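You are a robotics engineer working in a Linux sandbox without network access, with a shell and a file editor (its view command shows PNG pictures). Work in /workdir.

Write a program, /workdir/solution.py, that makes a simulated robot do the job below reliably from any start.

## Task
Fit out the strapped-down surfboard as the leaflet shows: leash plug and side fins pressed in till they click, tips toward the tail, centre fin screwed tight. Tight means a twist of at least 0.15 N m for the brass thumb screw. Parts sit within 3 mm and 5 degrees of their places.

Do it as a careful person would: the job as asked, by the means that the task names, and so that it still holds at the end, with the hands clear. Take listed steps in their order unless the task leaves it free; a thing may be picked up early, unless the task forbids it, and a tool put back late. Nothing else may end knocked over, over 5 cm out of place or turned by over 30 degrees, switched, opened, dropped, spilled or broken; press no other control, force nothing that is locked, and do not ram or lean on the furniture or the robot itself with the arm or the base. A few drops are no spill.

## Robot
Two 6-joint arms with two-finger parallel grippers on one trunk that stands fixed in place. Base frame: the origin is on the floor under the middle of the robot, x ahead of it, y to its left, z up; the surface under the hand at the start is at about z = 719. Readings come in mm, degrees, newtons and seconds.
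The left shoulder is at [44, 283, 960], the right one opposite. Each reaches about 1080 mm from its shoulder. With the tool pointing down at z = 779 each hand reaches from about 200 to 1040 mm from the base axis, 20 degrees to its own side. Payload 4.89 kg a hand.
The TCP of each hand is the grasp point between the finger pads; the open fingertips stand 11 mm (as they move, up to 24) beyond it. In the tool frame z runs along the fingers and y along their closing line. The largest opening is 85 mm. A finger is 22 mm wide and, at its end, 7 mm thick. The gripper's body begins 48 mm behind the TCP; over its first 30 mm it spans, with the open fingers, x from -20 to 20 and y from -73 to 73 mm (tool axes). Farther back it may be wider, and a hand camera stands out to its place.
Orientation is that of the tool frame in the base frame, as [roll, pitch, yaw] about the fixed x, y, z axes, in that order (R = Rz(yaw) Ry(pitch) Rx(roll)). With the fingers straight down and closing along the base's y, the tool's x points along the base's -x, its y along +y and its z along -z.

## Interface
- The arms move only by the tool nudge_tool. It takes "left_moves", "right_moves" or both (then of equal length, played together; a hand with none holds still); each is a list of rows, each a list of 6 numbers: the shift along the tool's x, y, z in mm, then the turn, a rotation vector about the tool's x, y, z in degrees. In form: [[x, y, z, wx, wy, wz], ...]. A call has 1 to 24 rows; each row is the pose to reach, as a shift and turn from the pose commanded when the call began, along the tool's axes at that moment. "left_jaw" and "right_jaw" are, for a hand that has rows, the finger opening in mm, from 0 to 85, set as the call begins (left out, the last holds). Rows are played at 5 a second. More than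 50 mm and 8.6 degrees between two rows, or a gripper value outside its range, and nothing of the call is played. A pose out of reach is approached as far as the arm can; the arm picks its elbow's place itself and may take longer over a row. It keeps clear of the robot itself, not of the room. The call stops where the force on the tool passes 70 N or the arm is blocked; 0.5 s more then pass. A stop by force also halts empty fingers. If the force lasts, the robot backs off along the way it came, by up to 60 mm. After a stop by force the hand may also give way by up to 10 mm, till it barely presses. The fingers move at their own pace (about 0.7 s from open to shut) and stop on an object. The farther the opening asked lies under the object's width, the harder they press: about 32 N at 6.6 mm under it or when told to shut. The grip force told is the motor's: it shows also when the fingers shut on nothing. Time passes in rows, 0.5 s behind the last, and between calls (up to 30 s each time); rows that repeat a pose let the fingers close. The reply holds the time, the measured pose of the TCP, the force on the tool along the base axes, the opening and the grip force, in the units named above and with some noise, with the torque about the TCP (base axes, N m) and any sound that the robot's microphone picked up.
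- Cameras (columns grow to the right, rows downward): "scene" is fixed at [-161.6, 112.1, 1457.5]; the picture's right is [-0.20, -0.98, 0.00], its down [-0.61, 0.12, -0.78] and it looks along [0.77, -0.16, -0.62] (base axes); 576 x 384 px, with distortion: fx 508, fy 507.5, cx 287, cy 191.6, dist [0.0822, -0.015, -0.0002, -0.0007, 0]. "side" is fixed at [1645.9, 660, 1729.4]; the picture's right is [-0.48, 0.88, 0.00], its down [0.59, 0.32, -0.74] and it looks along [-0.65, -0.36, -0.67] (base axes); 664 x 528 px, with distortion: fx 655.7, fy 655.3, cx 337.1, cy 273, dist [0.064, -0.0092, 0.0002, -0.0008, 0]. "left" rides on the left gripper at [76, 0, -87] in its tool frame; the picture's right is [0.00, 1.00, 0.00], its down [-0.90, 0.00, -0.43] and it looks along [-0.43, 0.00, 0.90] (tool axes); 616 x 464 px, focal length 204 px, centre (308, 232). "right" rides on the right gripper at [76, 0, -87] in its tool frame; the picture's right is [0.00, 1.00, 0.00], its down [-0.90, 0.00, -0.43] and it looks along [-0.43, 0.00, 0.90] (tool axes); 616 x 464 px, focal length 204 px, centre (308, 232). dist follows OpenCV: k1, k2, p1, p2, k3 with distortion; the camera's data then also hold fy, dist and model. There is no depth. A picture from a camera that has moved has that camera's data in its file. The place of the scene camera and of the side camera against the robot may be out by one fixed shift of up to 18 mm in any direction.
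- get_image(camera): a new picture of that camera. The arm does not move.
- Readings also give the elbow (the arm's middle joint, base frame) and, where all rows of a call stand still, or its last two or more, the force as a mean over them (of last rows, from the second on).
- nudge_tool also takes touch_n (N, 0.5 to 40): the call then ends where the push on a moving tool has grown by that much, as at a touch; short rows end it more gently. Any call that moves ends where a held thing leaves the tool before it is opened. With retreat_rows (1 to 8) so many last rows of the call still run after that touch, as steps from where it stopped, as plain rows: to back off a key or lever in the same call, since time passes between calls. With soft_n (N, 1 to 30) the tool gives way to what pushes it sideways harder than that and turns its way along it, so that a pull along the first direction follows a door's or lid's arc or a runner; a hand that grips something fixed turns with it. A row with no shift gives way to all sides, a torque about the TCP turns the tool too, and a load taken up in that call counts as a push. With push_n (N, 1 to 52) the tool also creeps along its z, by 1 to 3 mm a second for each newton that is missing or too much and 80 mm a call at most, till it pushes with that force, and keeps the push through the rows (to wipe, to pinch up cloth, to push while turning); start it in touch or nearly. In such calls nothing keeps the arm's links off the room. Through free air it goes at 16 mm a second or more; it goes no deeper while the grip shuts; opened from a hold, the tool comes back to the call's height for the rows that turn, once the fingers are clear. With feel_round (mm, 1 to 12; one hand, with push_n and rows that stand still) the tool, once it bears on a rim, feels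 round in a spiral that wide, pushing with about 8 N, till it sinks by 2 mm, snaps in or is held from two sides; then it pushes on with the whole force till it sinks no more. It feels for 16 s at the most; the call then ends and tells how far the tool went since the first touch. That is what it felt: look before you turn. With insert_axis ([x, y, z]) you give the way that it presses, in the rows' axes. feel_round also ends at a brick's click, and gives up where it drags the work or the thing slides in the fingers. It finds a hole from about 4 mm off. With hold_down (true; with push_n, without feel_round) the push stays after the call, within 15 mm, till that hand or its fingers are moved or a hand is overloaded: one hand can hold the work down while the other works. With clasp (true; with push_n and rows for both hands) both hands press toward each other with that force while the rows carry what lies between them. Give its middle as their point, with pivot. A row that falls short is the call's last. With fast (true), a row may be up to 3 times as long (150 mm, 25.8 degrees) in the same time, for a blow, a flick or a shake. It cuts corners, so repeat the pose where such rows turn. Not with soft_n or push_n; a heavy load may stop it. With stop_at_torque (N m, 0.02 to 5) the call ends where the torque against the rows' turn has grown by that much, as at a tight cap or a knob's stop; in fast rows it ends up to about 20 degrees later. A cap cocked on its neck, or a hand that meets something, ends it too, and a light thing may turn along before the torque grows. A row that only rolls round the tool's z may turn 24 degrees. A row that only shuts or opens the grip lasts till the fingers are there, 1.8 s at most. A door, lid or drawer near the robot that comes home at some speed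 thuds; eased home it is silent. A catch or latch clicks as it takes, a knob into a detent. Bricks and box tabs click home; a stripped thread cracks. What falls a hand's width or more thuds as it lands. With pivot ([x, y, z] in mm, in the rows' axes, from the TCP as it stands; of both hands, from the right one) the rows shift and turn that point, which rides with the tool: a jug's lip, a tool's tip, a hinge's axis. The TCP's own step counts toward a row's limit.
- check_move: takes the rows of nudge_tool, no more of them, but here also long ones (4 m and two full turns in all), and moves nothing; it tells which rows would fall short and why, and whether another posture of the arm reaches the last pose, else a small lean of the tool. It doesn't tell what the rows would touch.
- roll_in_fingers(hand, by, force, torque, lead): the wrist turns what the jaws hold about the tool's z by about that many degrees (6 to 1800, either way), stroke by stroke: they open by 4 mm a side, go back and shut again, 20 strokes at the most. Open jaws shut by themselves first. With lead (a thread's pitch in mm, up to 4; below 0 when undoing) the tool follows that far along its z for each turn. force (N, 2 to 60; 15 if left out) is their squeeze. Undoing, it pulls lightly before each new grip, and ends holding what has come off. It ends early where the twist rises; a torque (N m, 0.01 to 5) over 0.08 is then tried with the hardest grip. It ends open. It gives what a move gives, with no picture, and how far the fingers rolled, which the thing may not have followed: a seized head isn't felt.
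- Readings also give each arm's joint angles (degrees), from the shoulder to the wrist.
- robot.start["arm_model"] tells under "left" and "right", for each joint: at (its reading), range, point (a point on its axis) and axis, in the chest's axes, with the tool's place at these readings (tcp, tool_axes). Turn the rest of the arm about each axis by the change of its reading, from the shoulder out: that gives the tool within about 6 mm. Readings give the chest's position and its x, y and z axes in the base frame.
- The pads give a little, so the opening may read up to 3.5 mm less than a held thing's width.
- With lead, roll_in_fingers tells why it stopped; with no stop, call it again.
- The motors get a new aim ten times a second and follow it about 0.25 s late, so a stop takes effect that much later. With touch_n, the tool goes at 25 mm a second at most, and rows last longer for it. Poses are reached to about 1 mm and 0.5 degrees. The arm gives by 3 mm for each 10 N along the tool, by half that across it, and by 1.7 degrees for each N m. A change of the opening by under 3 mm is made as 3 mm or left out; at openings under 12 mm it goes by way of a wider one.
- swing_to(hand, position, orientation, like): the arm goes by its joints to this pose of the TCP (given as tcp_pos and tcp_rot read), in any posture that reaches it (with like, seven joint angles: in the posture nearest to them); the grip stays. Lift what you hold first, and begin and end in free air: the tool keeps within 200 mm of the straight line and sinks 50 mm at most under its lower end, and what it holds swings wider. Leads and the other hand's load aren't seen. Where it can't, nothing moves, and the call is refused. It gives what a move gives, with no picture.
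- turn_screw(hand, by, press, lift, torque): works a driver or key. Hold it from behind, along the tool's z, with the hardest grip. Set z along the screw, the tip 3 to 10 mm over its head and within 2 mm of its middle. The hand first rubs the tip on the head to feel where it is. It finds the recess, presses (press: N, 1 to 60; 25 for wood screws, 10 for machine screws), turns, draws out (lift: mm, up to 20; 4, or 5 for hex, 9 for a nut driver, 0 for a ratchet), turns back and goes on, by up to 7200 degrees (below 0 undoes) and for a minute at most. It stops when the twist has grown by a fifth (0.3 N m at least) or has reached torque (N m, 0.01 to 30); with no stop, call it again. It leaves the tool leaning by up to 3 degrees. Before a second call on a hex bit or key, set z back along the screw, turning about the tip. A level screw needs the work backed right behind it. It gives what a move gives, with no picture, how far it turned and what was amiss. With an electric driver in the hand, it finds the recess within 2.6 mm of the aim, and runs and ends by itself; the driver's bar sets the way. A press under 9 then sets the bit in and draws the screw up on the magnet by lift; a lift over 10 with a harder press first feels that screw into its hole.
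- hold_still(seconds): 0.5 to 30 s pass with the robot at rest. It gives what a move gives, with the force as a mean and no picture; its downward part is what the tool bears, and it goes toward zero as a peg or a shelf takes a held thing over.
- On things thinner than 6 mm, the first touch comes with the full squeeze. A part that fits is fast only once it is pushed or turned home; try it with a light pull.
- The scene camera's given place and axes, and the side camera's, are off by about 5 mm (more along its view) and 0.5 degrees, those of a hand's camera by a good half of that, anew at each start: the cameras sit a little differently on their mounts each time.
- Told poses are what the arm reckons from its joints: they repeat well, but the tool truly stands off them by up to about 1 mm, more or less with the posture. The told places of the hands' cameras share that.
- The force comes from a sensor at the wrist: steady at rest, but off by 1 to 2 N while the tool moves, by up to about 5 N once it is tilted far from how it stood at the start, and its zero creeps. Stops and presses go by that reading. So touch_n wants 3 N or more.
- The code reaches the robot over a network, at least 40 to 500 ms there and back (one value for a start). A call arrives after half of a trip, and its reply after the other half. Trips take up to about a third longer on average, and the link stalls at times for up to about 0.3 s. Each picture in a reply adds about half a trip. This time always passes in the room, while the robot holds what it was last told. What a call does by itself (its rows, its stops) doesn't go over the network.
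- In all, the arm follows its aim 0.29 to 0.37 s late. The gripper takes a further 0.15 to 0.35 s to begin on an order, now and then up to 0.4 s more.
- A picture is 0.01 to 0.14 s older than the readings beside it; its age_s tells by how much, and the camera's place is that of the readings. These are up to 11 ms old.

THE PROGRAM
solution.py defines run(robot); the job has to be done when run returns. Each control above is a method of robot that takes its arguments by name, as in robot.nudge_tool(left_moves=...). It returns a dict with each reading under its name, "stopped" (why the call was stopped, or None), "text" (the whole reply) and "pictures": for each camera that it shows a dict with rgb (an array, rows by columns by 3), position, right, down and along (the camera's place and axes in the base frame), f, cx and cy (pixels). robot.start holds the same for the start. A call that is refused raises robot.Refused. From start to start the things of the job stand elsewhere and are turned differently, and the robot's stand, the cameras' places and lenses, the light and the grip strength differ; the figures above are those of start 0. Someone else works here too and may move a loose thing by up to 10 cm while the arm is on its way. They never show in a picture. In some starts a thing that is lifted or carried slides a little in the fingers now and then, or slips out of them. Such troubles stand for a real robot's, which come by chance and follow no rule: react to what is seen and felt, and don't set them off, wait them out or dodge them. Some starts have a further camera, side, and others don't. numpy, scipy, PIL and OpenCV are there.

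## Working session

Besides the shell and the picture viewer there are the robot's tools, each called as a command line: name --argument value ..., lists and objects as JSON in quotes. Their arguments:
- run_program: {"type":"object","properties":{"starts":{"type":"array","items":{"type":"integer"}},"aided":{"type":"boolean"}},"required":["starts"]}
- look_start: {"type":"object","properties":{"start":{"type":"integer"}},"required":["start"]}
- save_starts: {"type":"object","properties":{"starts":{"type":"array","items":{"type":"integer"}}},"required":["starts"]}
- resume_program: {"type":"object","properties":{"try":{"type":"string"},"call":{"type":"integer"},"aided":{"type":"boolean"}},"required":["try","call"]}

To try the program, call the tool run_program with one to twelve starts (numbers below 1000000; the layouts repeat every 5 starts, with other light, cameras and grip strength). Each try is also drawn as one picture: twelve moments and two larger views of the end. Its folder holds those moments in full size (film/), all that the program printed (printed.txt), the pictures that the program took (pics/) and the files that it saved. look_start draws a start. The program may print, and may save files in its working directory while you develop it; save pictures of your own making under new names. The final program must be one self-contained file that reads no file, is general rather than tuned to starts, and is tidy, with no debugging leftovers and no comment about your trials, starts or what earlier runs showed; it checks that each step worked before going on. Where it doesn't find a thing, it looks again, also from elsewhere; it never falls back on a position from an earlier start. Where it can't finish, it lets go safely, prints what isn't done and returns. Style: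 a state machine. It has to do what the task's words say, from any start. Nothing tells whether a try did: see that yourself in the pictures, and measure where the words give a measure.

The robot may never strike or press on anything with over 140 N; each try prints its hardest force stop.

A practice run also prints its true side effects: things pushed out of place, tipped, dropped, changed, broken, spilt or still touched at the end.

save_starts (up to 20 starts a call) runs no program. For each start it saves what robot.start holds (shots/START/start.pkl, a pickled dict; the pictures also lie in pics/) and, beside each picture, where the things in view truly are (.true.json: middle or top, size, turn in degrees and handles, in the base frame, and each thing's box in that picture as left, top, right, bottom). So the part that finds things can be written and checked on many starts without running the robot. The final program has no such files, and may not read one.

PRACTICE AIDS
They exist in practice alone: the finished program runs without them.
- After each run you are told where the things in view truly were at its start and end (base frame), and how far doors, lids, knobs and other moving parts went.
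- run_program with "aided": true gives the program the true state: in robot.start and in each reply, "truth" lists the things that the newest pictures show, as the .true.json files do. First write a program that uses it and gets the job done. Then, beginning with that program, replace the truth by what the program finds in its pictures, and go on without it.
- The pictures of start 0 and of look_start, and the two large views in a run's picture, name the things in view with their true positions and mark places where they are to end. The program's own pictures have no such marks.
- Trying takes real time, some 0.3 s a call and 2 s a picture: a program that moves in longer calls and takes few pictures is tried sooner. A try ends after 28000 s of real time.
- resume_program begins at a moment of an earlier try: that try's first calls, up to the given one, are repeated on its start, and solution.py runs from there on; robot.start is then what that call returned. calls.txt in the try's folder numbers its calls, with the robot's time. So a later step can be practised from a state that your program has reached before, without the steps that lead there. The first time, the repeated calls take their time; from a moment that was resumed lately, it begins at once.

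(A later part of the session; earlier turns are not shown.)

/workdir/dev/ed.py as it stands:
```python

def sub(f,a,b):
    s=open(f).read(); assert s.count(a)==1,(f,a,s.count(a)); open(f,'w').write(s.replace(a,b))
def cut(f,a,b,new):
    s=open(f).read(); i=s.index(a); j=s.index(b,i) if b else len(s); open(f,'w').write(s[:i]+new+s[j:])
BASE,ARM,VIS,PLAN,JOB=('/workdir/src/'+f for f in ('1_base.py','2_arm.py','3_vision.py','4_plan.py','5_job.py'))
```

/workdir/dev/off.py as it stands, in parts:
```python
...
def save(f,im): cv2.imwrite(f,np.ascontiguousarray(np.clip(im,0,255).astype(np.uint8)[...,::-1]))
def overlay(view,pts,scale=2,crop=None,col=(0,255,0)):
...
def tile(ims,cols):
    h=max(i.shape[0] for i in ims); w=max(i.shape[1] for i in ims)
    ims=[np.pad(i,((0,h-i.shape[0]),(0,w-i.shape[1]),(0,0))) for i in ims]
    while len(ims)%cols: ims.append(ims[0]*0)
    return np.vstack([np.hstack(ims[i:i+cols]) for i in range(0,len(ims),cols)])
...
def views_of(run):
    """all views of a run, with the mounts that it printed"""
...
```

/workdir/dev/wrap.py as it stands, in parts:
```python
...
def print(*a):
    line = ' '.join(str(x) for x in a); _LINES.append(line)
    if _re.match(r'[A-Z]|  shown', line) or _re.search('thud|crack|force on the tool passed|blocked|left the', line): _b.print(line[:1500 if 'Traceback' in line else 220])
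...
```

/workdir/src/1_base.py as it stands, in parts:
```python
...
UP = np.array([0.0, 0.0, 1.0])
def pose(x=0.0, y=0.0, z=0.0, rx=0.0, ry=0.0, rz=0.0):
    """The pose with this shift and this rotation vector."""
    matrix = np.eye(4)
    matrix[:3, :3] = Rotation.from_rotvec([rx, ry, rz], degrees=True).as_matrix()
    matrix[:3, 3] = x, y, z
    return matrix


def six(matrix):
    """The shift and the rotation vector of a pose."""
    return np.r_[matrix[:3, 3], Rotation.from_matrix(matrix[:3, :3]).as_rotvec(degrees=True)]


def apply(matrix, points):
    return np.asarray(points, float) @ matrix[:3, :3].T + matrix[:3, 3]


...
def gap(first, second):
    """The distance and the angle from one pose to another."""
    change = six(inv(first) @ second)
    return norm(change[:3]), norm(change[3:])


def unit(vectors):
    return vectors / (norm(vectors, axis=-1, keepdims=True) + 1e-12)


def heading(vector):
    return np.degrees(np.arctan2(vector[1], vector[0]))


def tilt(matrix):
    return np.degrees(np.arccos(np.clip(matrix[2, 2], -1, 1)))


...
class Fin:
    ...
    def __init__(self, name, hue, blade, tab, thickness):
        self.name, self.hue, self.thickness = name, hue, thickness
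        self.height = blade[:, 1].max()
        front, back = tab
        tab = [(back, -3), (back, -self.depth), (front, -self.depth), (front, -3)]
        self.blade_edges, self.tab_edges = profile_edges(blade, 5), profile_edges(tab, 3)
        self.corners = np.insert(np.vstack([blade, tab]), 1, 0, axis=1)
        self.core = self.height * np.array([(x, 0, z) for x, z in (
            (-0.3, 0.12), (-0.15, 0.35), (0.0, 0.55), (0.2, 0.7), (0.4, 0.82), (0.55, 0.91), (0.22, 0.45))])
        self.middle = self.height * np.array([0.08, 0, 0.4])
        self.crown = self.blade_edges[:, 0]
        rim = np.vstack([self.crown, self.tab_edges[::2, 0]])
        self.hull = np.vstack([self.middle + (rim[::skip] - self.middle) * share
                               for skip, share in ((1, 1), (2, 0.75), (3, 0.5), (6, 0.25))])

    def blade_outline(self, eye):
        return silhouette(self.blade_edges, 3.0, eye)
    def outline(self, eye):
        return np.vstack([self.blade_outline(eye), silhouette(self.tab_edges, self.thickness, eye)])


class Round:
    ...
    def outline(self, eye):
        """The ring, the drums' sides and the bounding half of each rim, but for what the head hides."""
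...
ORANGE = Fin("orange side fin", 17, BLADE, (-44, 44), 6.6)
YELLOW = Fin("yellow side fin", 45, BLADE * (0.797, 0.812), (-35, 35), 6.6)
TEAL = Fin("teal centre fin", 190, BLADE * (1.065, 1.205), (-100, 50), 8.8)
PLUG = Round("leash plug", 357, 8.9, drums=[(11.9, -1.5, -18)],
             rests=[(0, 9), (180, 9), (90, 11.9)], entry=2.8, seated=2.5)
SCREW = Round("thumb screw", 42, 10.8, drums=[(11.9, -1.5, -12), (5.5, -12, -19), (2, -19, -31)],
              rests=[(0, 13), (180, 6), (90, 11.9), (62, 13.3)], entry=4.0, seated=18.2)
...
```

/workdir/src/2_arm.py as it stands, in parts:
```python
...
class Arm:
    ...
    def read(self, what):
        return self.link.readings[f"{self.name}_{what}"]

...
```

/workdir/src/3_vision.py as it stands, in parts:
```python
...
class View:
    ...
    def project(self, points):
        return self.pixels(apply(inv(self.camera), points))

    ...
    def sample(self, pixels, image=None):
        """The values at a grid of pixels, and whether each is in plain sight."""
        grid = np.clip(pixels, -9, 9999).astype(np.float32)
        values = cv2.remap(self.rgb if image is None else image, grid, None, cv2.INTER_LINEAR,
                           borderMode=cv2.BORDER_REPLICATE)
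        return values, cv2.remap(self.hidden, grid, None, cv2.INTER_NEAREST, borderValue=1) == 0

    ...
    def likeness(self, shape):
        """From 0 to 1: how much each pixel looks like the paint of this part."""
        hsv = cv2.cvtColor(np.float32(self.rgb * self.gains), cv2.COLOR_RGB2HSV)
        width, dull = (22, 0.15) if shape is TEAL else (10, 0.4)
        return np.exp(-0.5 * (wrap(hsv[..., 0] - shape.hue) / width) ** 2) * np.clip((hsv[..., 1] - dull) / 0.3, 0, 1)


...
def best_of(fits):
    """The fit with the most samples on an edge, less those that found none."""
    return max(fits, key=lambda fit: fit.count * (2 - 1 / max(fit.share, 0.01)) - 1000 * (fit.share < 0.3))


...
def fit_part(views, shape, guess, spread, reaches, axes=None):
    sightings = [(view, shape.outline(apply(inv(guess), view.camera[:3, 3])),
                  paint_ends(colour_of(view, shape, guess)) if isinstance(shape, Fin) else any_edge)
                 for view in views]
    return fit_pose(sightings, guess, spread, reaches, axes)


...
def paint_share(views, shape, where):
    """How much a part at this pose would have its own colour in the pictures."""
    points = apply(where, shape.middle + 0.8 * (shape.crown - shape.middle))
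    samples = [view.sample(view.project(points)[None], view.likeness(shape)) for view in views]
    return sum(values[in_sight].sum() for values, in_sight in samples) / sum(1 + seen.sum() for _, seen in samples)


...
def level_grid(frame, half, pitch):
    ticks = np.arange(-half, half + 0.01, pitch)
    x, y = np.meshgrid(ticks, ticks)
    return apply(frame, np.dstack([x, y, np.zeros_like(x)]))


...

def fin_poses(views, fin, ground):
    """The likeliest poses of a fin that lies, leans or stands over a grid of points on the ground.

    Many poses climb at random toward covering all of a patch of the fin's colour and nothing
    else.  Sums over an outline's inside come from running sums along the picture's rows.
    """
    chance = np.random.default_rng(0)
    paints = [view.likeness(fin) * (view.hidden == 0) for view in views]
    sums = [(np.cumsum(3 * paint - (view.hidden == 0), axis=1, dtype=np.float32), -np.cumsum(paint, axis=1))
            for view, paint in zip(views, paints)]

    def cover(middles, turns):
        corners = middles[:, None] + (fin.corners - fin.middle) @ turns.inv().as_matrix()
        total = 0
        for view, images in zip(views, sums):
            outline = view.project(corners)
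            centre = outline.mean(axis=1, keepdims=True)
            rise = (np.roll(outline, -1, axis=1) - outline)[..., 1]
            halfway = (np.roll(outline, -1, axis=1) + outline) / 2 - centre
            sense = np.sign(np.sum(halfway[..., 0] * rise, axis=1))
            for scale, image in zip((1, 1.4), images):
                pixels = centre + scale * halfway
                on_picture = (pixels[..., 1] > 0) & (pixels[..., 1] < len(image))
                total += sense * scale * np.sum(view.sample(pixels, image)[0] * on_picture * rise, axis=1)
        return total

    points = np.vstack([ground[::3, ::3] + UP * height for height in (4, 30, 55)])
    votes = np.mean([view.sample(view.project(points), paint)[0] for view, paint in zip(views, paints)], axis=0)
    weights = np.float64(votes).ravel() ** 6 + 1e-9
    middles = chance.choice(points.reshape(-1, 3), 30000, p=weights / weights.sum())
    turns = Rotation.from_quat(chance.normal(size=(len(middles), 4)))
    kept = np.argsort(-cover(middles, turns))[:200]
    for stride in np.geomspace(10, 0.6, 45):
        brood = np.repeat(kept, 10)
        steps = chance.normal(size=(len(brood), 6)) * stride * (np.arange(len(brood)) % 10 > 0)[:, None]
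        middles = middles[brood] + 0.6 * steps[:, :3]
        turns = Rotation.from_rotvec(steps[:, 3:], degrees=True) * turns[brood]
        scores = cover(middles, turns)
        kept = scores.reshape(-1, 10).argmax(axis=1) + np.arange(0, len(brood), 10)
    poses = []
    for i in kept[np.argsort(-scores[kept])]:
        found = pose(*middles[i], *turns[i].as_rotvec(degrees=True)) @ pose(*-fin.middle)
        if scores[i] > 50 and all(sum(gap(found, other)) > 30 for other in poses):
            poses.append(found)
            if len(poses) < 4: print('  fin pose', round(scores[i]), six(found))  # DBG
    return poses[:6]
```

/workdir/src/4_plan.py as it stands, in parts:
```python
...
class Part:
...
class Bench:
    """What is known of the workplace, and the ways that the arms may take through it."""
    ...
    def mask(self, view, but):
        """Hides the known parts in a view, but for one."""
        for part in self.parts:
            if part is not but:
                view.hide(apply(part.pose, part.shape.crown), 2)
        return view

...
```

```bash
cd /workdir && nproc && free -g && cat runs/013_start25/dbg.txt | cut -c1-200 | head -150
```

```text
2
               total        used        free      shared  buff/cache   available
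Mem:               3           0           3           0           0           3
Swap:              0           0           0
== #0 t=0 survey
survey 4 0.56751513 [346.  -72.  -71.7   0.    0.    0. ]
== #0 t=0 calibrate
left [-0.22 -3.28 -3.04  0.37 -0.03 -0.21] 0.99 1474 [ 710.43  105.63  809.5    -0.     -0.   -128.88]
right [-1.2   0.38  8.1   0.42 -0.11  0.37] 0.97 1050 [ 710.35  106.78  809.06   -0.     -0.   -128.89]
== #34 t=73 study_rack
right rack 0.57154965 [ 4.03  0.54 -0.25  0.    0.   -0.09] 0.8096723868954758 [354.73 -69.02 -71.95   0.     0.    -0.09]
leash plug [0.94, 0.26, 0.29, 0.2, 0.4, 0.27, 0.29, 0.65]
thumb screw [0.35, 0.29, 0.35, 0.32, 0.29, 0.87, 0.33, 0.17, 0.88]
== #41 t=86 choose
leash plug left cost 0.0 slot None final True
== #41 t=86 locate
  located [1.63 0.41 0.01 0.   0.   0.  ] 0.97 [464.47 -29.71 755.15] T[465 -30 746] y-133 t0 f737
  located [ 0.05 -0.    0.15  0.    0.    0.  ] 0.95 [464.43 -29.75 755.3 ] T[465 -30 746] y-133 t0 f737
== #47 t=104 grasp
  shut 24.1 31.2 [-0.11  0.38  0.37] [-0.13  0.08 -0.22 -0.    0.2   0.22]
== #50 t=111 carry
  expect E[710.5 106.2 837.9] y-128.8 t0.2 f829.6 24.1 T[711 106 839] y-128 t0 f829
  board near [0.63 0.56 0.19 0.   0.   0.  ] 1.0 53
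== #53 t=117 enter
   aim [0. 0.] -2.0 at [0.06 0.15] -1.7 F [-0.19  0.11  0.65]
   aim [0. 0.] -0.5 at [0.04 0.01] -0.7 F [0.12 0.19 0.4 ]
   aim [0. 0.] 1.0 at [-0.03 -0.06] 1.1 F [0.31 0.27 0.25]
   aim [0. 0.] 2.5 at [ 0.11 -0.07] 2.4 F [0.34 0.4  0.32]
   aim [0. 0.] 4.0 at [-0.09 -0.62] 3.3 F [ 0.07 -0.34  1.86]
== #62 t=133 press_plug
  standing [ 0.89  0.25 14.66  0.    0.    0.  ] 0.8387096774193549 (np.float64(1.0), np.float32(4.6278777)) T[710 106 815] y-128 t0 f806
  board near [0.9  0.28 0.03 0.   0.   0.02] 0.93 55
      #66 nudge_tool ["stopped in row 6 (left hand): the force on the tool changed by as much as was asked; the commanded pose now lies on the row's line, as far along as th"]
   press [-0.06  0.08 -0.5 ] tool over mouth 37.7 F [ 0.4  -0.65  3.35] 0.0
   press [-0.05  0.22 -1.6 ] tool over mouth 36.6 F [ 0.7  -1.33  6.58] 0.0
   press [-0.19  0.23 -5.1 ] tool over mouth 33.1 F [ 0.42 -1.74  4.67] 0.0
   press [-0.19  0.23 -5.7 ] tool over mouth 32.5 F [ 0.91 -2.74  9.49] 0.0
   press [-0.03  0.36 -6.4 ] tool over mouth 31.8 F [ 1.08 -3.76 12.2 ] 0.0
   press [ 0.19  0.41 -7.3 ] tool over mouth 30.9 F [ 1.2  -4.87 16.05] 0.0
      #73 nudge_tool ['heard: snap']
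   press [ -0.1    0.44 -11.3 ] tool over mouth 26.9 F [ 1.02 -5.04 12.24] 0.0
   press [ -0.05   0.22 -11.4 ] tool over mouth 26.8 F [ 0.25 -3.68 17.26] 0.0
   press [ -0.05   0.22 -11.5 ] tool over mouth 26.7 F [ 0.3  -4.06 21.46] 0.0
   clicked True proud 0.7099519809560206
== #77 t=156 inspect
  board near [ 0.39  0.54  0.06  0.    0.   -0.04] 1.0 65
  seated leash plug [0.   0.04 0.77 0.   0.   0.  ] 0.93 57 [ 25.56 -75.24  59.96] T[710 106 803] y-128 t0 f794
== #79 t=159 choose
centre fin left cost 0.0 slot 0 final True
== #79 t=159 locate
  located [ 1.26  0.77  0.14  0.    0.   -0.01] 0.86 171
== #81 t=163 grasp
  shut 6.4 30.4 [ 0.23 -0.08  0.19] [-0.21  0.31 -0.63 -0.2   0.   -0.19]
== #84 t=173 carry
  expect E[786.8 200.7 904.1] y-128.9 t0.1 f829.3 6.4 T[788 201 905] y-129 t1 f830
  board near [0.78 0.44 0.13 0.   0.   0.04] 1.0 131
== #87 t=180 enter
   aim [0. 0.] -2.0 at [-0.47  0.26] -2.1 F [-0.13  0.07  0.27]
   aim [0. 0.] -0.5 at [-0.35  0.11] -0.6 F [ 0.03  0.06 -0.17]
   aim [0. 0.] 1.0 at [-0.27  0.17] 0.8 F [ 0.13 -0.04  0.38]
   aim [0. 0.] 2.5 at [-0.35  0.11] 2.0 F [ 0.09  0.05 -0.03]
   aim [0. 0.] 4.0 at [-0.05  0.09] 3.4 F [-0.34  0.78  0.27]
   aim [0. 0.] 5.5 at [-0.22  0.11] 5.5 F [ 0.16  0.4  -0.15]
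   aim [0. 0.] 7.0 at [-0.13  0.13] 6.7 F [ 0.29 -0.02 -0.02]
== #96 t=196 press_fin
   deep (array([-0.15, -0.17]), np.float64(10.91641767965351)) [ 0.27  0.01 -0.18]
   press [ 0.17  0.27 -2.5 ] tool over mouth 89.5 F [-0.11  0.03  0.07] 6.4
   press [ 0.23  0.19 -4.7 ] tool over mouth 87.3 F [-0.48 -0.27  0.92] 6.4
   press [ 0.23  0.19 -4.7 ] tool over mouth 87.3 F [-0.19 -0.83  5.2 ] 6.4
   press [ 0.25  0.33 -4.7 ] tool over mouth 87.3 F [ 0.39 -1.65 10.82] 6.4
   press [ 0.25  0.33 -4.7 ] tool over mouth 87.3 F [ 2.58 -1.66 14.72] 6.4
== #105 t=211 inspect
  board near [ 0.72  0.38  0.5   0.    0.   -0.08] 0.77 95
  seated teal centre fin [-0.21  0.08  0.99 -0.02  0.67  0.  ] 0.89 32 [  24.45 -125.35   59.5 ] T[787 201 869] y-129 t0 f794
== #107 t=214 choose
thumb screw left cost 0.0 slot None final True
== #107 t=214 locate
  located [1.39 0.37 0.   0.   0.   0.  ] 0.88 [415.02  11.24 756.16] T[415  11 741] y-129 t0 f725
  located [ 0.1  -0.15  0.07  0.    0.    0.  ] 0.81 [414.83  11.26 756.23] T[415  11 741] y-129 t0 f725
== #111 t=221 grasp
  shut 23.5 30.6 [-0.05 -0.28  0.28] [-0.26  0.42  0.11  0.    0.2  -0.08]
== #114 t=228 carry
  expect E[836.6 263.  844. ] y-128.9 t0.0 f829.2 23.5 T[837 263 845] y-129 t1 f829
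  board near [ 0.8   0.56  0.19  0.    0.   -0.06] 0.89 70
  hole [-0.31 -0.18  0.    0.    0.    0.  ] 1.0 24
== #118 t=237 enter
   aim [0. 0.] -2.0 at [0.28 0.11] -1.6 F [ 0.13 -0.41  0.29]
   aim [0. 0.] -0.5 at [0.36 0.17] -0.3 F [-0.25 -0.06  0.11]
   aim [0. 0.] 1.0 at [0.09 0.34] 1.2 F [-0.28 -0.16  0.13]
   aim [0. 0.] 2.5 at [0.08 0.2 ] 2.5 F [-0.42 -0.16  0.4 ]
   aim [0. 0.] 4.0 at [0.22 0.19] 3.9 F [-0.06 -0.31  0.41]
   aim [0. 0.] 5.5 at [0.09 0.34] 5.5 F [-0.32 -0.18  0.4 ]
== #128 t=255 tighten
  standing [ 0.9   0.52 23.75  0.    0.    0.  ] 0.8225806451612904 (np.float64(-90.0), np.float32(1.0335184)) T[837 262 817] y-129 t0 f801
  board near [ 0.81  0.61  0.11  0.    0.   -0.11] 0.92 89
   roll 720.0 None [-0.19  0.67 37.31] [ 0.3  -0.21 -0.27]
   roll 720.0 None [-0.29  0.47 36.21] [ 0.32  0.07 -0.42]
      #134 roll_in_fingers ['stopped: the twist at the wrist rose to the torque asked for']
   roll 672.0 the twist at the wrist rose to the torque asked for [-0.19  0.07 35.31] [ 0.61  0.02 -0.05]
== #135 t=421 inspect
  board near [0.76 0.33 0.25 0.   0.   0.06] 0.9 81
  seated thumb screw [-0.13  0.07 -0.42  0.    0.   -0.  ] 0.84 51 [ 24.97 -74.75  59.87] T[837 262 813] y-131 t0 f797
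== #137 t=424 choose
far front fin left cost 30.0 slot -53 final True
== #137 t=424 locate
  located [ 0.69  1.37  0.23  0.    0.   -0.14] 0.89 132
== #140 t=431 grasp
  shut 4.3 27.1 [ 0.06 -0.48  0.5 ] [-0.05 -0.21  0.43  0.31 -0.   -0.02]
== #143 t=440 carry
  expect E[996.1 246.1 892.7] y-129.1 t0.1 f829.3 4.3 T[996 246 894] y-129 t0 f831
  board near [ 0.74  0.44 -0.07  0.    0.    0.02] 1.0 23
== #147 t=451 enter
   aim [0. 0.] -2.0 at [-0.26  0.32] -1.8 F [-0.01  0.02  0.32]
   aim [0. 0.] -0.5 at [-0.13  0.17] -0.8 F [-0.15  0.16  0.32]
   aim [0. 0.] 1.0 at [0.02 0.29] 1.4 F [0.16 0.2  0.14]
   aim [0. 0.] 2.5 at [-0.26  0.32] 2.6 F [0.42 0.05 0.09]
   aim [0. 0.] 4.0 at [-0.07  0.09] 3.7 F [ 0.56 -0.01  0.67]
   aim [0. 0.] 5.5 at [-0.37 -0.02] 5.6 F [ 0.5  -0.02  0.57]
   aim [0. 0.] 7.0 at [-0.2   0.25] 6.7 F [ 0.21 -0.09  0.16]
== #156 t=467 press_fin
   deep (array([ 0.01, -0.2 ]), np.float64(11.064032200760082)) [ 0.53 -0.14  0.32]
   press [ 0.09  0.2  -2.6 ] tool over mouth 95.5 F [ 0.36 -0.    0.6 ] 4.3
   press [ 0.26  0.47 -3.  ] tool over mouth 95.1 F [ 0.63 -0.33  3.83] 4.3
   press [ 0.54  0.44 -3.3 ] tool over mouth 94.8 F [ 0.53 -0.58  7.38] 4.3
      #161 nudge_tool ['heard: snap']
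   press [ 0.84 -0.09 -4.3 ] tool over mouth 93.8 F [ 2.36 -0.86  9.02] 4.3
   press [ 0.78 -0.01 -4.3 ] tool over mouth 93.8 F [ 3.57 -3.8  13.62] 4.3
== #165 t=483 inspect
  board near [ 0.59  0.6  -0.1   0.    0.   -0.05] 0.4 21
  seated orange side fin [0.6  0.08 0.86 0.05 0.22 0.  ] 0.85 35 [  25. -125.   60.] T[997 246 859] y-129 t0 f795
== #167 t=486 choose
near front fin left cost 0.0 slot 106 final True
== #167 t=486 locate
  located [0.82 1.27 0.79 0.   0.   0.01] 0.97 96
== #170 t=494 grasp
  shut 5.2 28.5 [-0.15  0.98  0.84] [-0.16  0.11 -0.34  0.1  -0.2   0.04]
== #173 t=503 carry
  expect E[787.  415.3 892.5] y-129.1 t0.0 f829.2 5.2 T[788 416 893] y-129 t1 f830
  board near [ 1.16  0.45 -0.03  0.    0.    0.03] 1.0 43
== #177 t=513 enter
   aim [0. 0.] -2.0 at [-0.14 -0.13] -2.1 F [0.45 0.13 0.16]
   aim [0. 0.] -0.5 at [-0.25  0.17] -0.7 F [0.24 0.24 0.27]
   aim [0. 0.] 1.0 at [-0.19  0.09] 1.0 F [-0.14  0.13  0.24]
   aim [0. 0.] 2.5 at [-0.1   0.29] 2.2 F [0.02 0.29 0.34]
   aim [0. 0.] 4.0 at [-0.3   0.38] 4.0 F [ 0.34 -0.06  0.58]
   aim [0. 0.] 5.5 at [-0.32  0.24] 5.2 F [ 0.09 -0.12  0.61]
   aim [0. 0.] 7.0 at [-0.38  0.32] 6.9 F [ 0.04 -0.06  0.63]
== #186 t=529 press_fin
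   deep (array([-0.09, -0.05]), np.float64(11.02864092646503)) [0.17 0.16 0.43]
   press [ 0.14 -0.02 -1.7 ] tool over mouth 72.1 F [ 0.4  -0.8   1.54] 5.2
   press [ 0.13 -0.16 -2.1 ] tool over mouth 71.7 F [ 0.79 -1.55  6.45] 5.2
      #190 nudge_tool ['heard: snap']
   press [ 0.17 -0.37 -3.3 ] tool over mouth 70.5 F [ 3.57 -4.57  9.65] 5.2
   press [ 0.24 -0.45 -3.3 ] tool over mouth 70.5 F [ 4.32 -5.32 15.07] 5.2
```

```bash
cd /workdir && cat > dev/t_drop.py <<'E'
exec(open('/workdir/dev/off.py').read())
def bench_of(V,boards,view):
    arms=[a for a in {v.arm.name:v.arm for v in V.values() if v.arm}.values()]
    b=Bench(arms,boards[view.arm.name]); b.rack=b.board@pose(355.5,-69,-71.7)
    return b
SH={'teal':TEAL,'orange':ORANGE,'yellow':YELLOW,'plug':PLUG,'screw':SCREW}
def known(b,truth,lost):
    parts=[]
    for t in truth:
        sh=[s for k,s in SH.items() if k in t['name']]
        if not sh or t is lost or t['tilt']>3: continue
        s=sh[0]; h=s.hull; c=(h.max(0)+h.min(0))/2
        parts.append(Part(s,pose(*t['centre'],rz=t['yaw'])@pose(*-c)))
    return parts
cases=[('012_start19',137,ORANGE,(-76,39)),('013_start20',150,ORANGE,(-90,110)),('013_start20',169,ORANGE,(366,38)),('013_start20',188,YELLOW,(330,-159)),('013_start21',225,ORANGE,(-247,-77)),('013_start23',253,YELLOW,(363,-173)),('013_start31',179,ORANGE,(370,32))]
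if __name__=='__main__':
  ims=[]
  for run,n,sh,at in cases:
    V,boards,log=views_of(run)
    vs=[v for i,v in V.items() if i>n and v.state=='search' and v.arm][:3]
    b=bench_of(V,boards,vs[0])
    T={(t['name'],tuple(t['centre'])):t for v in vs for t in v.truth}.values()
    lost=min([t for t in T if sh.name in t['name']],key=lambda t:norm(apply(inv(b.board),t['centre'])[:2]-at))
    b.parts=known(b,T,lost)
    for v in vs: b.mask(v,None)
    ground=b.ground(level_grid(b.board@pose(at[0]+30,at[1]-40),260,2))
    t0=time.time(); P=fin_poses(vs,sh,ground); t1=time.time()
    fits=[fit_part(vs,sh,p,(4,4,4,4,4,4),(6,3,2)) for p in P]
    print(run,n,'time %.1f %.1f'%(t1-t0,time.time()-t1),'truth',lost['centre'],lost['yaw'],lost['tilt'])
    h=sh.hull;c=(h.max(0)+h.min(0))/2
    for f in fits: print('     ',apply(f.pose,c),'y%.0f t%.0f'%(heading(f.pose[:3,0]),tilt(f.pose)),round(f.share,2),f.count,'paint %.2f'%paint_share(vs,sh,f.pose), '*' if f is best_of(fits) else '')
    if fits:
        f=best_of(fits)
        ims+=[overlay(v,apply(f.pose,sh.outline(UP*100+(0,1,0))[:,0]),2,80) for v in vs]
  save('/workdir/pics/drops.png',tile(ims,6))
E
python3 dev/t_drop.py
```

```text
  fin pose 15776 [789.11 265.05 937.72 129.74 113.82   6.71]
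  fin pose 15359 [ 711.56  485.2   923.66   95.25 -117.14  -56.19]
  fin pose 14860 [771.22 262.61 919.02 144.1   88.01  23.67]
012_start19 137 time 1.7 0.4 truth [770.0, 240.0, 872.0] -121.0 0
      [795.42 273.19 882.  ] y85 t171 0.17 39 paint 0.11 
      [675.75 490.78 888.59] y-114 t136 0.18 30 paint 0.39 *
      [784.22 265.71 877.02] y66 t168 0.26 60 paint 0.27 
      [667.89 529.54 838.45] y-112 t135 0.06 12 paint 0.36 
      [671.95 513.38 855.82] y-116 t140 0.12 23 paint 0.37 
      [748.46 236.56 865.85] y75 t146 0.18 37 paint 0.23 
  fin pose 122807 [754.51 460.37 850.92   5.57 -30.78  74.78]
  fin pose 97333 [791.72 474.31 868.84  -2.22 -65.17  -6.16]
  fin pose 93874 [765.79 471.14 846.85  19.67 -35.53  44.9 ]
013_start20 150 time 1.4 0.3 truth [852.0, 107.0, 812.0] -128.0 91
      [743.25 455.54 898.45] y77 t25 0.08 6 paint 0.68 
      [753.   477.67 899.7 ] y-9 t65 0.0 0 paint 0.65 *
      [750.22 454.43 889.88] y40 t39 0.15 11 paint 0.70 
      [868.7  143.77 883.12] y71 t156 0.1 25 paint 0.28 
      [882.9  128.62 854.11] y35 t172 0.1 26 paint 0.26 
      [862.15 155.4  861.53] y47 t169 0.17 40 paint 0.38 
  fin pose 29064 [ 460.14   81.65  807.97   71.57 -122.9   -99.1 ]
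  fin pose 28053 [ 442.04  109.2   782.37   73.89 -122.8   -88.82]
  fin pose 27887 [ 463.26   94.37  787.76   59.12 -125.17 -106.63]
013_start20 169 time 1.6 0.3 truth [509.0, -203.0, 787.0] -129.0 0
      [432.11 110.47 785.43] y-143 t107 0.15 18 paint 0.65 
      [403.97 139.48 761.3 ] y-136 t115 0.14 17 paint 0.65 
      [431.2  129.75 772.6 ] y-146 t104 0.15 17 paint 0.66 *
      [410.88 104.98 771.57] y-118 t115 0.02 3 paint 0.68 
      [400.67 117.62 785.12] y-124 t78 0.03 4 paint 0.65 
      [426.28 127.94 715.55] y-136 t137 0.23 32 paint 0.24 
  fin pose 45920 [601.91 -68.59 846.08 150.11  60.78  23.63]
  fin pose 38705 [ 651.64  -83.89  817.52 -141.79  -81.48  -22.58]
  fin pose 37319 [606.29 -52.92 813.39 -66.26 148.55  -3.35]
013_start20 188 time 1.8 0.2 truth [378.0, -51.0, 799.0] -120.0 38
      [623.94 -67.01 814.02] y46 t156 0.04 3 paint 0.39 
      [661.12 -66.21 787.27] y63 t161 0.22 11 paint 0.32 
      [615.56 -55.81 775.65] y-127 t158 0.09 9 paint 0.29 
      [617.58 -34.03 779.44] y-122 t140 0.0 0 paint 0.32 *
      [601.87 -32.6  781.31] y30 t168 0.03 2 paint 0.33 
      [623.74 -43.37 789.13] y70 t162 0.15 11 paint 0.33 
  fin pose 128982 [831.59 658.68 855.42 -37.93 -67.82 -26.9 ]
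  fin pose 61092 [ 780.48  476.6   908.83 -139.88  -88.43  -51.09]
  fin pose 57584 [ 770.18  695.16  841.79   94.59 -137.77  -48.3 ]
013_start21 225 time 1.5 0.4 truth [792.0, 446.0, 808.0] -137.0 91
      [803.45 691.98 877.51] y0 t77 0.04 3 paint 0.07 
      [803.05 503.83 875.19] y70 t150 0.09 22 paint 0.35 
      [745.4  701.77 796.31] y-117 t151 0.18 26 paint 0.51 
      [767.9  451.31 882.35] y-112 t166 0.1 23 paint 0.48 
      [807.34 697.44 820.1 ] y62 t156 0.13 12 paint 0.07 *
      [757.73 472.53 852.34] y-113 t152 0.22 61 paint 0.63 
  fin pose 46136 [ 784.61 -605.83  813.1  -112.34  -59.6    62.39]
  fin pose 43085 [ 775.09 -589.5   838.87 -133.01  -78.1    10.66]
  fin pose 35629 [ 826.53 -457.04  816.51 -122.61  -94.5   -13.15]
013_start23 253 time 1.7 0.3 truth [558.0, -507.0, 779.0] -104.0 0
      [ 755.09 -596.07  795.51] y68 t116 0.07 13 paint 0.32 
      [ 763.45 -565.39  810.41] y58 t147 0.14 33 paint 0.50 
      [ 822.7  -433.53  788.34] y75 t154 0.07 10 paint 0.71 
      [ 805.96 -398.23  790.1 ] y-87 t139 0.05 5 paint 0.64 *
      [ 824.29 -396.51  769.01] y-96 t137 0.04 4 paint 0.63 
      [ 774.31 -442.61  812.48] y72 t128 0.13 20 paint 0.58 
  fin pose 24192 [ 582.85 -119.06  851.22  156.81   85.51    8.18]
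  fin pose 23335 [ 586.94 -124.88  866.14  -87.7   113.26   15.68]
  fin pose 21288 [ 586.12 -123.08  846.96  -68.86  139.01   11.83]
013_start31 179 time 1.3 0.4 truth [559.0, -136.0, 789.0] -121.0 9
      [ 590.49 -114.8   798.55] y49 t177 0.33 83 paint 0.23 *
      [ 600.73 -111.17  818.49] y-111 t144 0.1 25 paint 0.18 
      [ 600.24 -115.25  796.9 ] y-126 t153 0.16 44 paint 0.14 
      [ 602.02 -108.9   785.8 ] y55 t178 0.27 69 paint 0.08 
      [ 586.91 -134.17  805.59] y-121 t173 0.03 9 paint 0.16 
      [556.97 -98.09 805.1 ] y28 t163 0.06 13 paint 0.10 
```

```bash
cd /workdir && python3 - <<'E'
exec(open('dev/ed.py').read())
cut(VIS,'def fin_poses(',None,'''def fin_poses(views, fin, ground):
    """The likeliest poses of a fin that lies, leans or stands over a grid of points on the ground.

    Many poses climb at random toward having the fin's colour inside their outline and not round it.
    """
    chance = np.random.default_rng(0)
    paints = [np.float32(np.where(view.hidden, 0.3, view.likeness(fin))) for view in views]
    spots = np.vstack([fin.corners, fin.inside]) - fin.middle

    def contrast(middles, turns):
        points = middles[:, None] + spots @ turns.inv().as_matrix()
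        total = 0
        for view, paint in zip(views, paints):
            outline, inside = np.split(view.project(points), [len(fin.corners)], axis=1)
            outward = (np.roll(outline, -1, axis=1) - np.roll(outline, 1, axis=1))[..., ::-1] * (1, -1)
            outward *= np.sign(np.sum(outward * outline, axis=(1, 2), keepdims=True))
            for sign, pixels in ((1, inside), (-1, outline + 3 * unit(outward))):
                total += sign * cv2.remap(paint, np.float32(pixels), None, cv2.INTER_LINEAR).mean(axis=1)
        return total / len(views)

    points = np.vstack([ground[::3, ::3] + UP * height for height in (4, 30, 55)])
    votes = np.mean([np.prod(view.sample(view.project(points), paint), axis=0) for view, paint in zip(views, paints)], axis=0)
    weights = np.float64(votes).ravel() ** 6 + 1e-9
    middles = chance.choice(points.reshape(-1, 3), 20000, p=weights / weights.sum())
    turns = Rotation.from_quat(chance.normal(size=(len(middles), 4)))
    kept = np.argsort(-contrast(middles, turns))[:150]
    for stride in np.geomspace(12, 0.8, 40):
        brood = np.repeat(kept, 10)
        steps = chance.normal(size=(len(brood), 6)) * stride * (np.arange(len(brood)) % 10 > 0)[:, None]
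        middles = middles[brood] + 0.6 * steps[:, :3]
        turns = Rotation.from_rotvec(steps[:, 3:], degrees=True) * turns[brood]
        scores = contrast(middles, turns)
        kept = scores.reshape(-1, 10).argmax(axis=1) + np.arange(0, len(brood), 10)
    poses = []
    for i in kept[np.argsort(-scores[kept])]:
        found = pose(*middles[i], *turns[i].as_rotvec(degrees=True)) @ pose(*-fin.middle)
        if scores[i] > 0.2 and all(sum(gap(found, other)) > 30 for other in poses):
            poses.append(found)
            if len(poses) < 4: print('  fin pose', round(scores[i], 2), six(found))  # DBG
    return poses[:6]
''')
sub(BASE,'''        self.crown = self.blade_edges[:, 0]
        rim = np.vstack([self.crown, self.tab_edges[::2, 0]])
        self.hull = np.vstack([self.middle + (rim[::skip] - self.middle) * share
                               for skip, share in ((1, 1), (2, 0.75), (3, 0.5), (6, 0.25))])
''','''        self.crown = self.blade_edges[:, 0]
        rim = np.vstack([self.blade_edges, self.tab_edges[::2]])
        self.inside = np.vstack([self.core, rim[::3, 0] - 4 * rim[::3, 2]])
        self.hull = np.vstack([self.middle + (rim[::skip, 0] - self.middle) * share
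                               for skip, share in ((1, 1), (2, 0.75), (3, 0.5), (6, 0.25))])
''')
E
python3 dev/t_drop.py
```

```text
  fin pose 0.45 [ 771.59  251.63  819.85   -3.19    3.07 -123.2 ]
  fin pose 0.37 [773.31 246.12 875.24 -65.09 130.72  29.07]
  fin pose 0.34 [763.61 232.51 881.38 -58.23 113.85  35.4 ]
012_start19 137 time 1.2 0.4 truth [770.0, 240.0, 872.0] -121.0 0
      [769.5  239.99 872.01] y-120 t1 0.88 234 paint 0.56 *
      [782.81 264.32 830.06] y-132 t138 0.44 126 paint 0.43 
      [779.98 260.62 844.94] y-129 t125 0.43 115 paint 0.50 
      [772.31 250.89 856.05] y55 t6 0.31 84 paint 0.42 
      [765.11 234.19 869.11] y-121 t13 0.64 173 paint 0.41 
      [789.69 259.37 823.38] y-100 t137 0.34 96 paint 0.39 
  fin pose 0.88 [821.34 144.29 812.45 -39.85  96.49 -94.39]
  fin pose 0.75 [820.16 140.08 823.38 -19.79  93.93 -83.65]
  fin pose 0.7 [ 819.21  142.62  795.66  -69.89   97.47 -106.22]
013_start20 150 time 1.2 0.3 truth [852.0, 107.0, 812.0] -128.0 91
      [851.37 105.3  811.46] y-129 t90 0.99 294 paint 0.87 *
      [851.48 105.31 812.2 ] y-129 t90 0.98 291 paint 0.87 
      [851.44 105.67 810.75] y-129 t90 0.98 290 paint 0.87 
      [851.52 105.42 811.36] y-129 t92 0.97 289 paint 0.87 
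      [847.19  98.35 828.68] y-130 t88 0.48 142 paint 0.84 
      [851.35 105.45 811.79] y-129 t88 0.97 287 paint 0.87 
  fin pose 0.8 [ 514.94 -195.42  736.76   -2.67   -1.59 -128.93]
  fin pose 0.63 [ 499.15 -214.58  776.42  -49.75  100.82   31.48]
  fin pose 0.59 [ 525.62 -182.28  760.94   28.31  -60.95   49.53]
013_start20 169 time 1.2 0.4 truth [509.0, -203.0, 787.0] -129.0 0
      [ 506.94 -205.11  790.98] y-129 t1 0.86 247 paint 0.90 *
      [ 526.39 -183.08  745.86] y-124 t110 0.59 169 paint 0.76 
      [ 504.1  -209.85  791.43] y57 t72 0.44 121 paint 0.80 
      [ 512.41 -201.08  779.25] y-84 t93 0.52 151 paint 0.95 
      [ 517.75 -190.51  764.26] y-135 t102 0.62 183 paint 0.90 
      [ 506.42 -206.61  778.6 ] y53 t65 0.48 135 paint 0.90 
  fin pose 0.58 [ 358.93  -61.14  761.29  -48.24   -7.97 -117.98]
  fin pose 0.49 [ 368.29  -58.02  788.8  -158.85  -72.95   14.48]
  fin pose 0.48 [379.61 -44.14 797.5  147.97  80.44 -44.37]
013_start20 188 time 1.1 0.4 truth [378.0, -51.0, 799.0] -120.0 38
      [376.9  -52.06 800.33] y-121 t37 0.91 186 paint 0.73 *
      [369.77 -46.54 745.85] y50 t172 0.55 114 paint 0.44 
      [370.37 -50.23 759.11] y58 t148 0.45 94 paint 0.62 
      [ 311.18 -134.64  715.84] y21 t99 0.3 75 paint 0.36 
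      [368.96 -48.69 752.19] y-135 t149 0.61 133 paint 0.56 
      [ 380.2  -187.38  727.55] y158 t53 0.7 171 paint 0.27 
  fin pose 0.86 [767.   486.56 807.6  -38.24 104.38 -99.29]
  fin pose 0.73 [761.88 486.27 820.08 -12.78  95.15 -88.61]
  fin pose 0.72 [763.83 485.13 834.   -49.34 115.89 -87.43]
013_start21 225 time 1.3 0.4 truth [792.0, 446.0, 808.0] -137.0 91
      [790.57 445.34 807.82] y-137 t92 0.95 271 paint 0.91 
      [790.55 445.11 808.5 ] y-137 t91 0.95 273 paint 0.91 *
      [790.57 445.4  808.45] y-137 t95 0.89 255 paint 0.91 
      [790.55 445.35 807.53] y-137 t91 0.92 263 paint 0.91 
      [795.1  440.49 794.21] y-131 t59 0.48 141 paint 0.91 
      [789.65 428.93 823.3 ] y-132 t118 0.37 107 paint 0.70 
  fin pose 0.62 [ 638.04 -590.66  754.99  -25.82 -113.63   11.01]
  fin pose 0.6 [ 709.99 -618.14  727.32  -87.19   36.51  151.1 ]
  fin pose 0.56 [ 640.38 -598.73  731.79   -8.67   61.54  -22.61]
013_start23 253 time 1.3 0.5 truth [558.0, -507.0, 779.0] -104.0 0
      [ 605.46 -588.52  738.55] y147 t126 0.63 155 paint 0.75 
      [ 673.12 -606.2   736.08] y176 t54 0.67 151 paint 0.42 *
      [ 678.87 -606.92  742.42] y-35 t55 0.63 146 paint 0.39 
      [ 570.16 -583.65  728.66] y-176 t58 0.64 157 paint 0.63 
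      [ 701.33 -601.86  770.17] y167 t19 0.59 121 paint 0.48 
      [ 554.1  -567.31  764.54] y-16 t164 0.43 107 paint 0.70 
  fin pose 0.73 [ 572.24 -122.06  734.62    5.31   -3.64 -120.61]
  fin pose 0.61 [ 556.49 -141.69  776.79  -59.29   97.96   33.95]
  fin pose 0.56 [ 547.4  -159.14  793.71  -58.79   88.1    37.39]
013_start31 179 time 1.2 0.5 truth [559.0, -136.0, 789.0] -121.0 9
      [ 558.57 -136.36  791.23] y-121 t9 0.81 242 paint 0.83 *
      [ 577.61 -109.55  751.99] y-108 t105 0.58 172 paint 0.71 
      [ 571.67 -117.79  763.25] y-93 t97 0.57 169 paint 0.82 
      [ 558.66 -136.29  779.43] y66 t62 0.52 154 paint 0.79 
      [ 558.7  -136.53  787.09] y80 t77 0.48 139 paint 0.76 
      [ 546.13 -145.94  787.02] y80 t68 0.42 124 paint 0.71 
```

View /workdir/pics/drops.png

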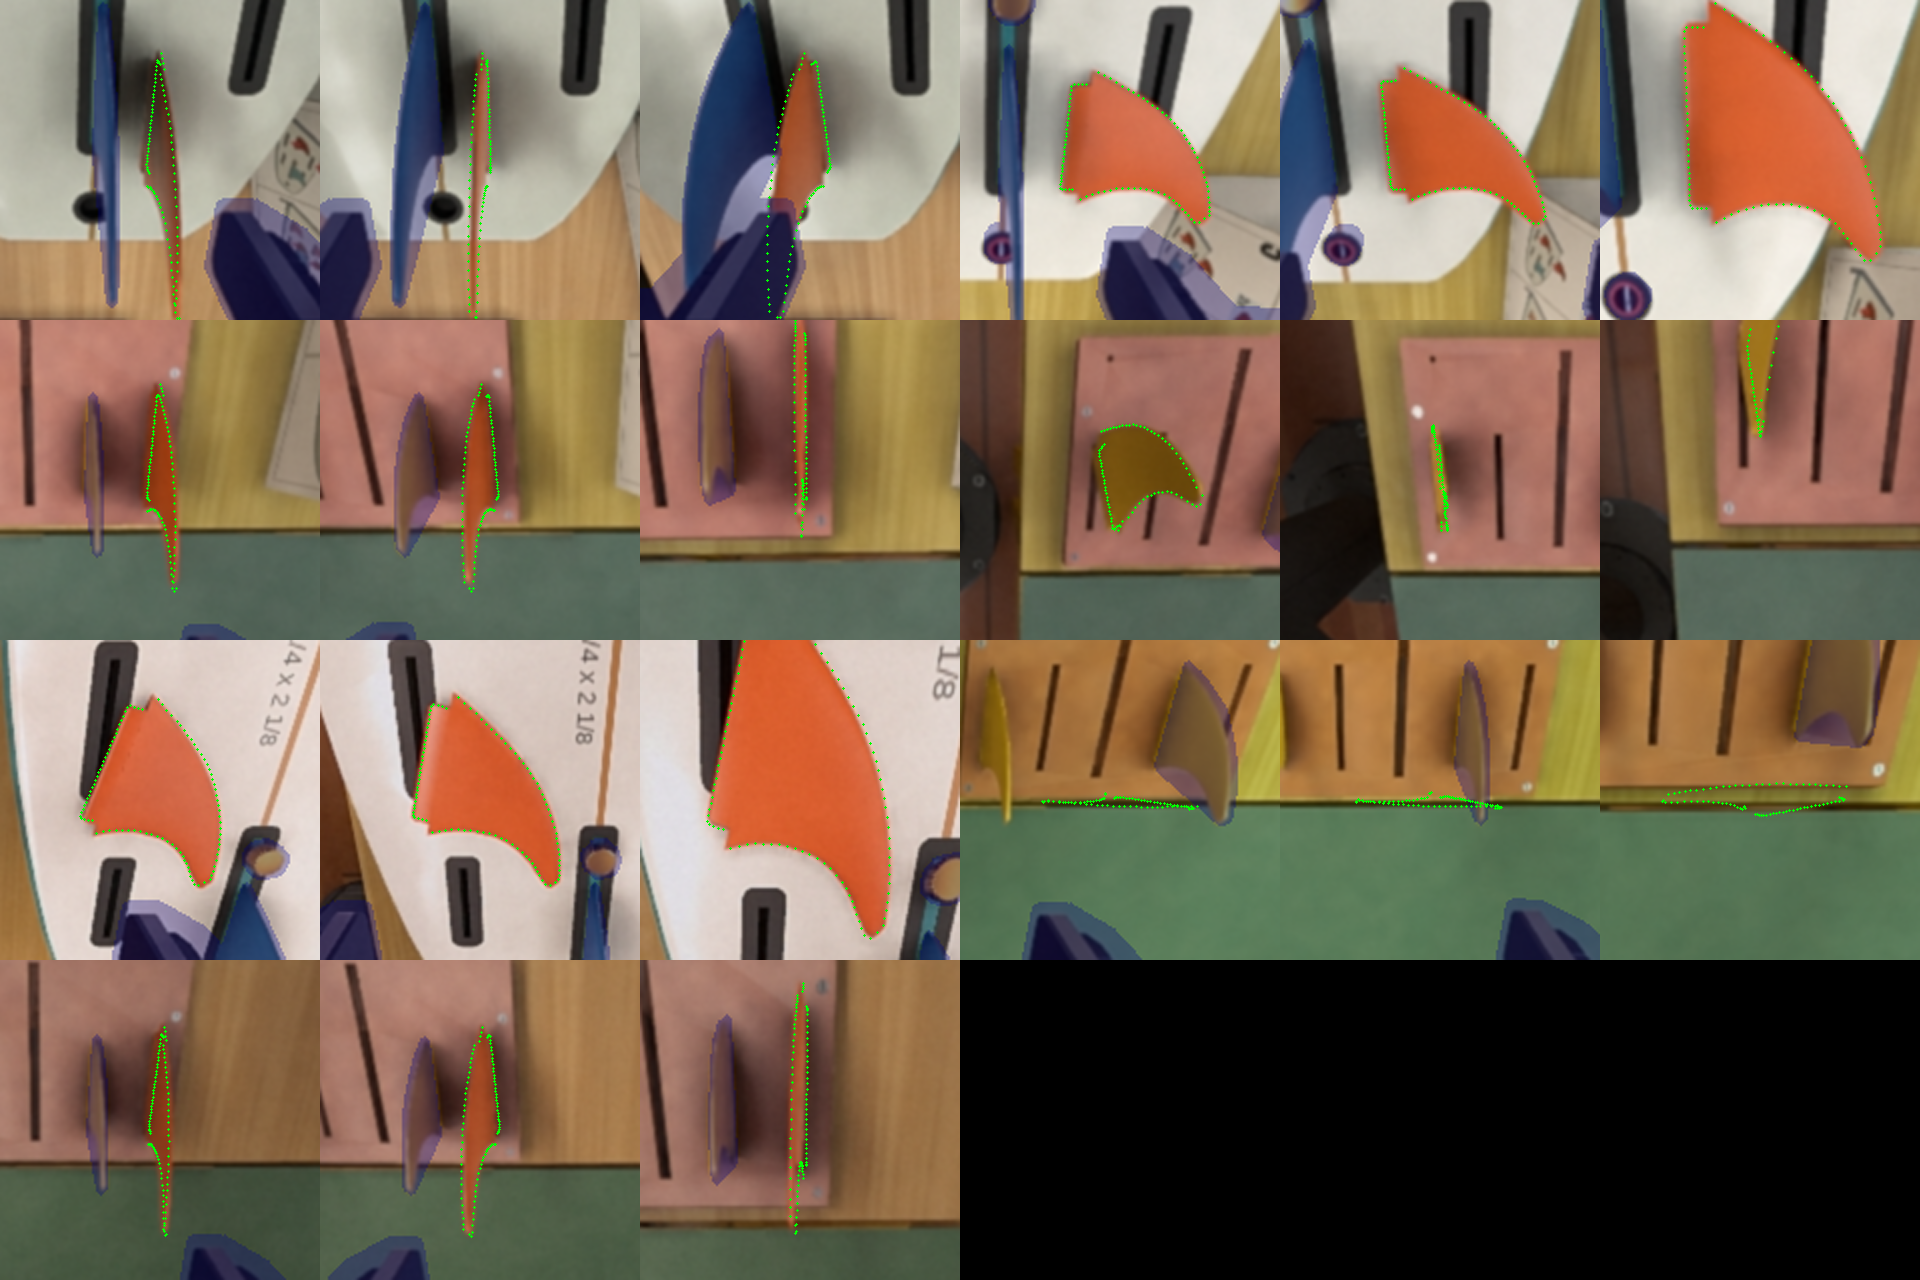

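```bash
cd /workdir && cat > /tmp/a.py <<'E'
exec(open('/workdir/dev/t_drop.py').read().split("if __name__")[0])
V,boards,log=views_of('013_start23')
vs=[v for i,v in V.items() if i>253 and v.state=='search' and v.arm][:3]
save('/workdir/pics/a.png',tile([v.rgb for v in vs]+[np.dstack([v.likeness(YELLOW)*255]*3) for v in vs],3))
E
python3 /tmp/a.py
```

```text
(no output)
```

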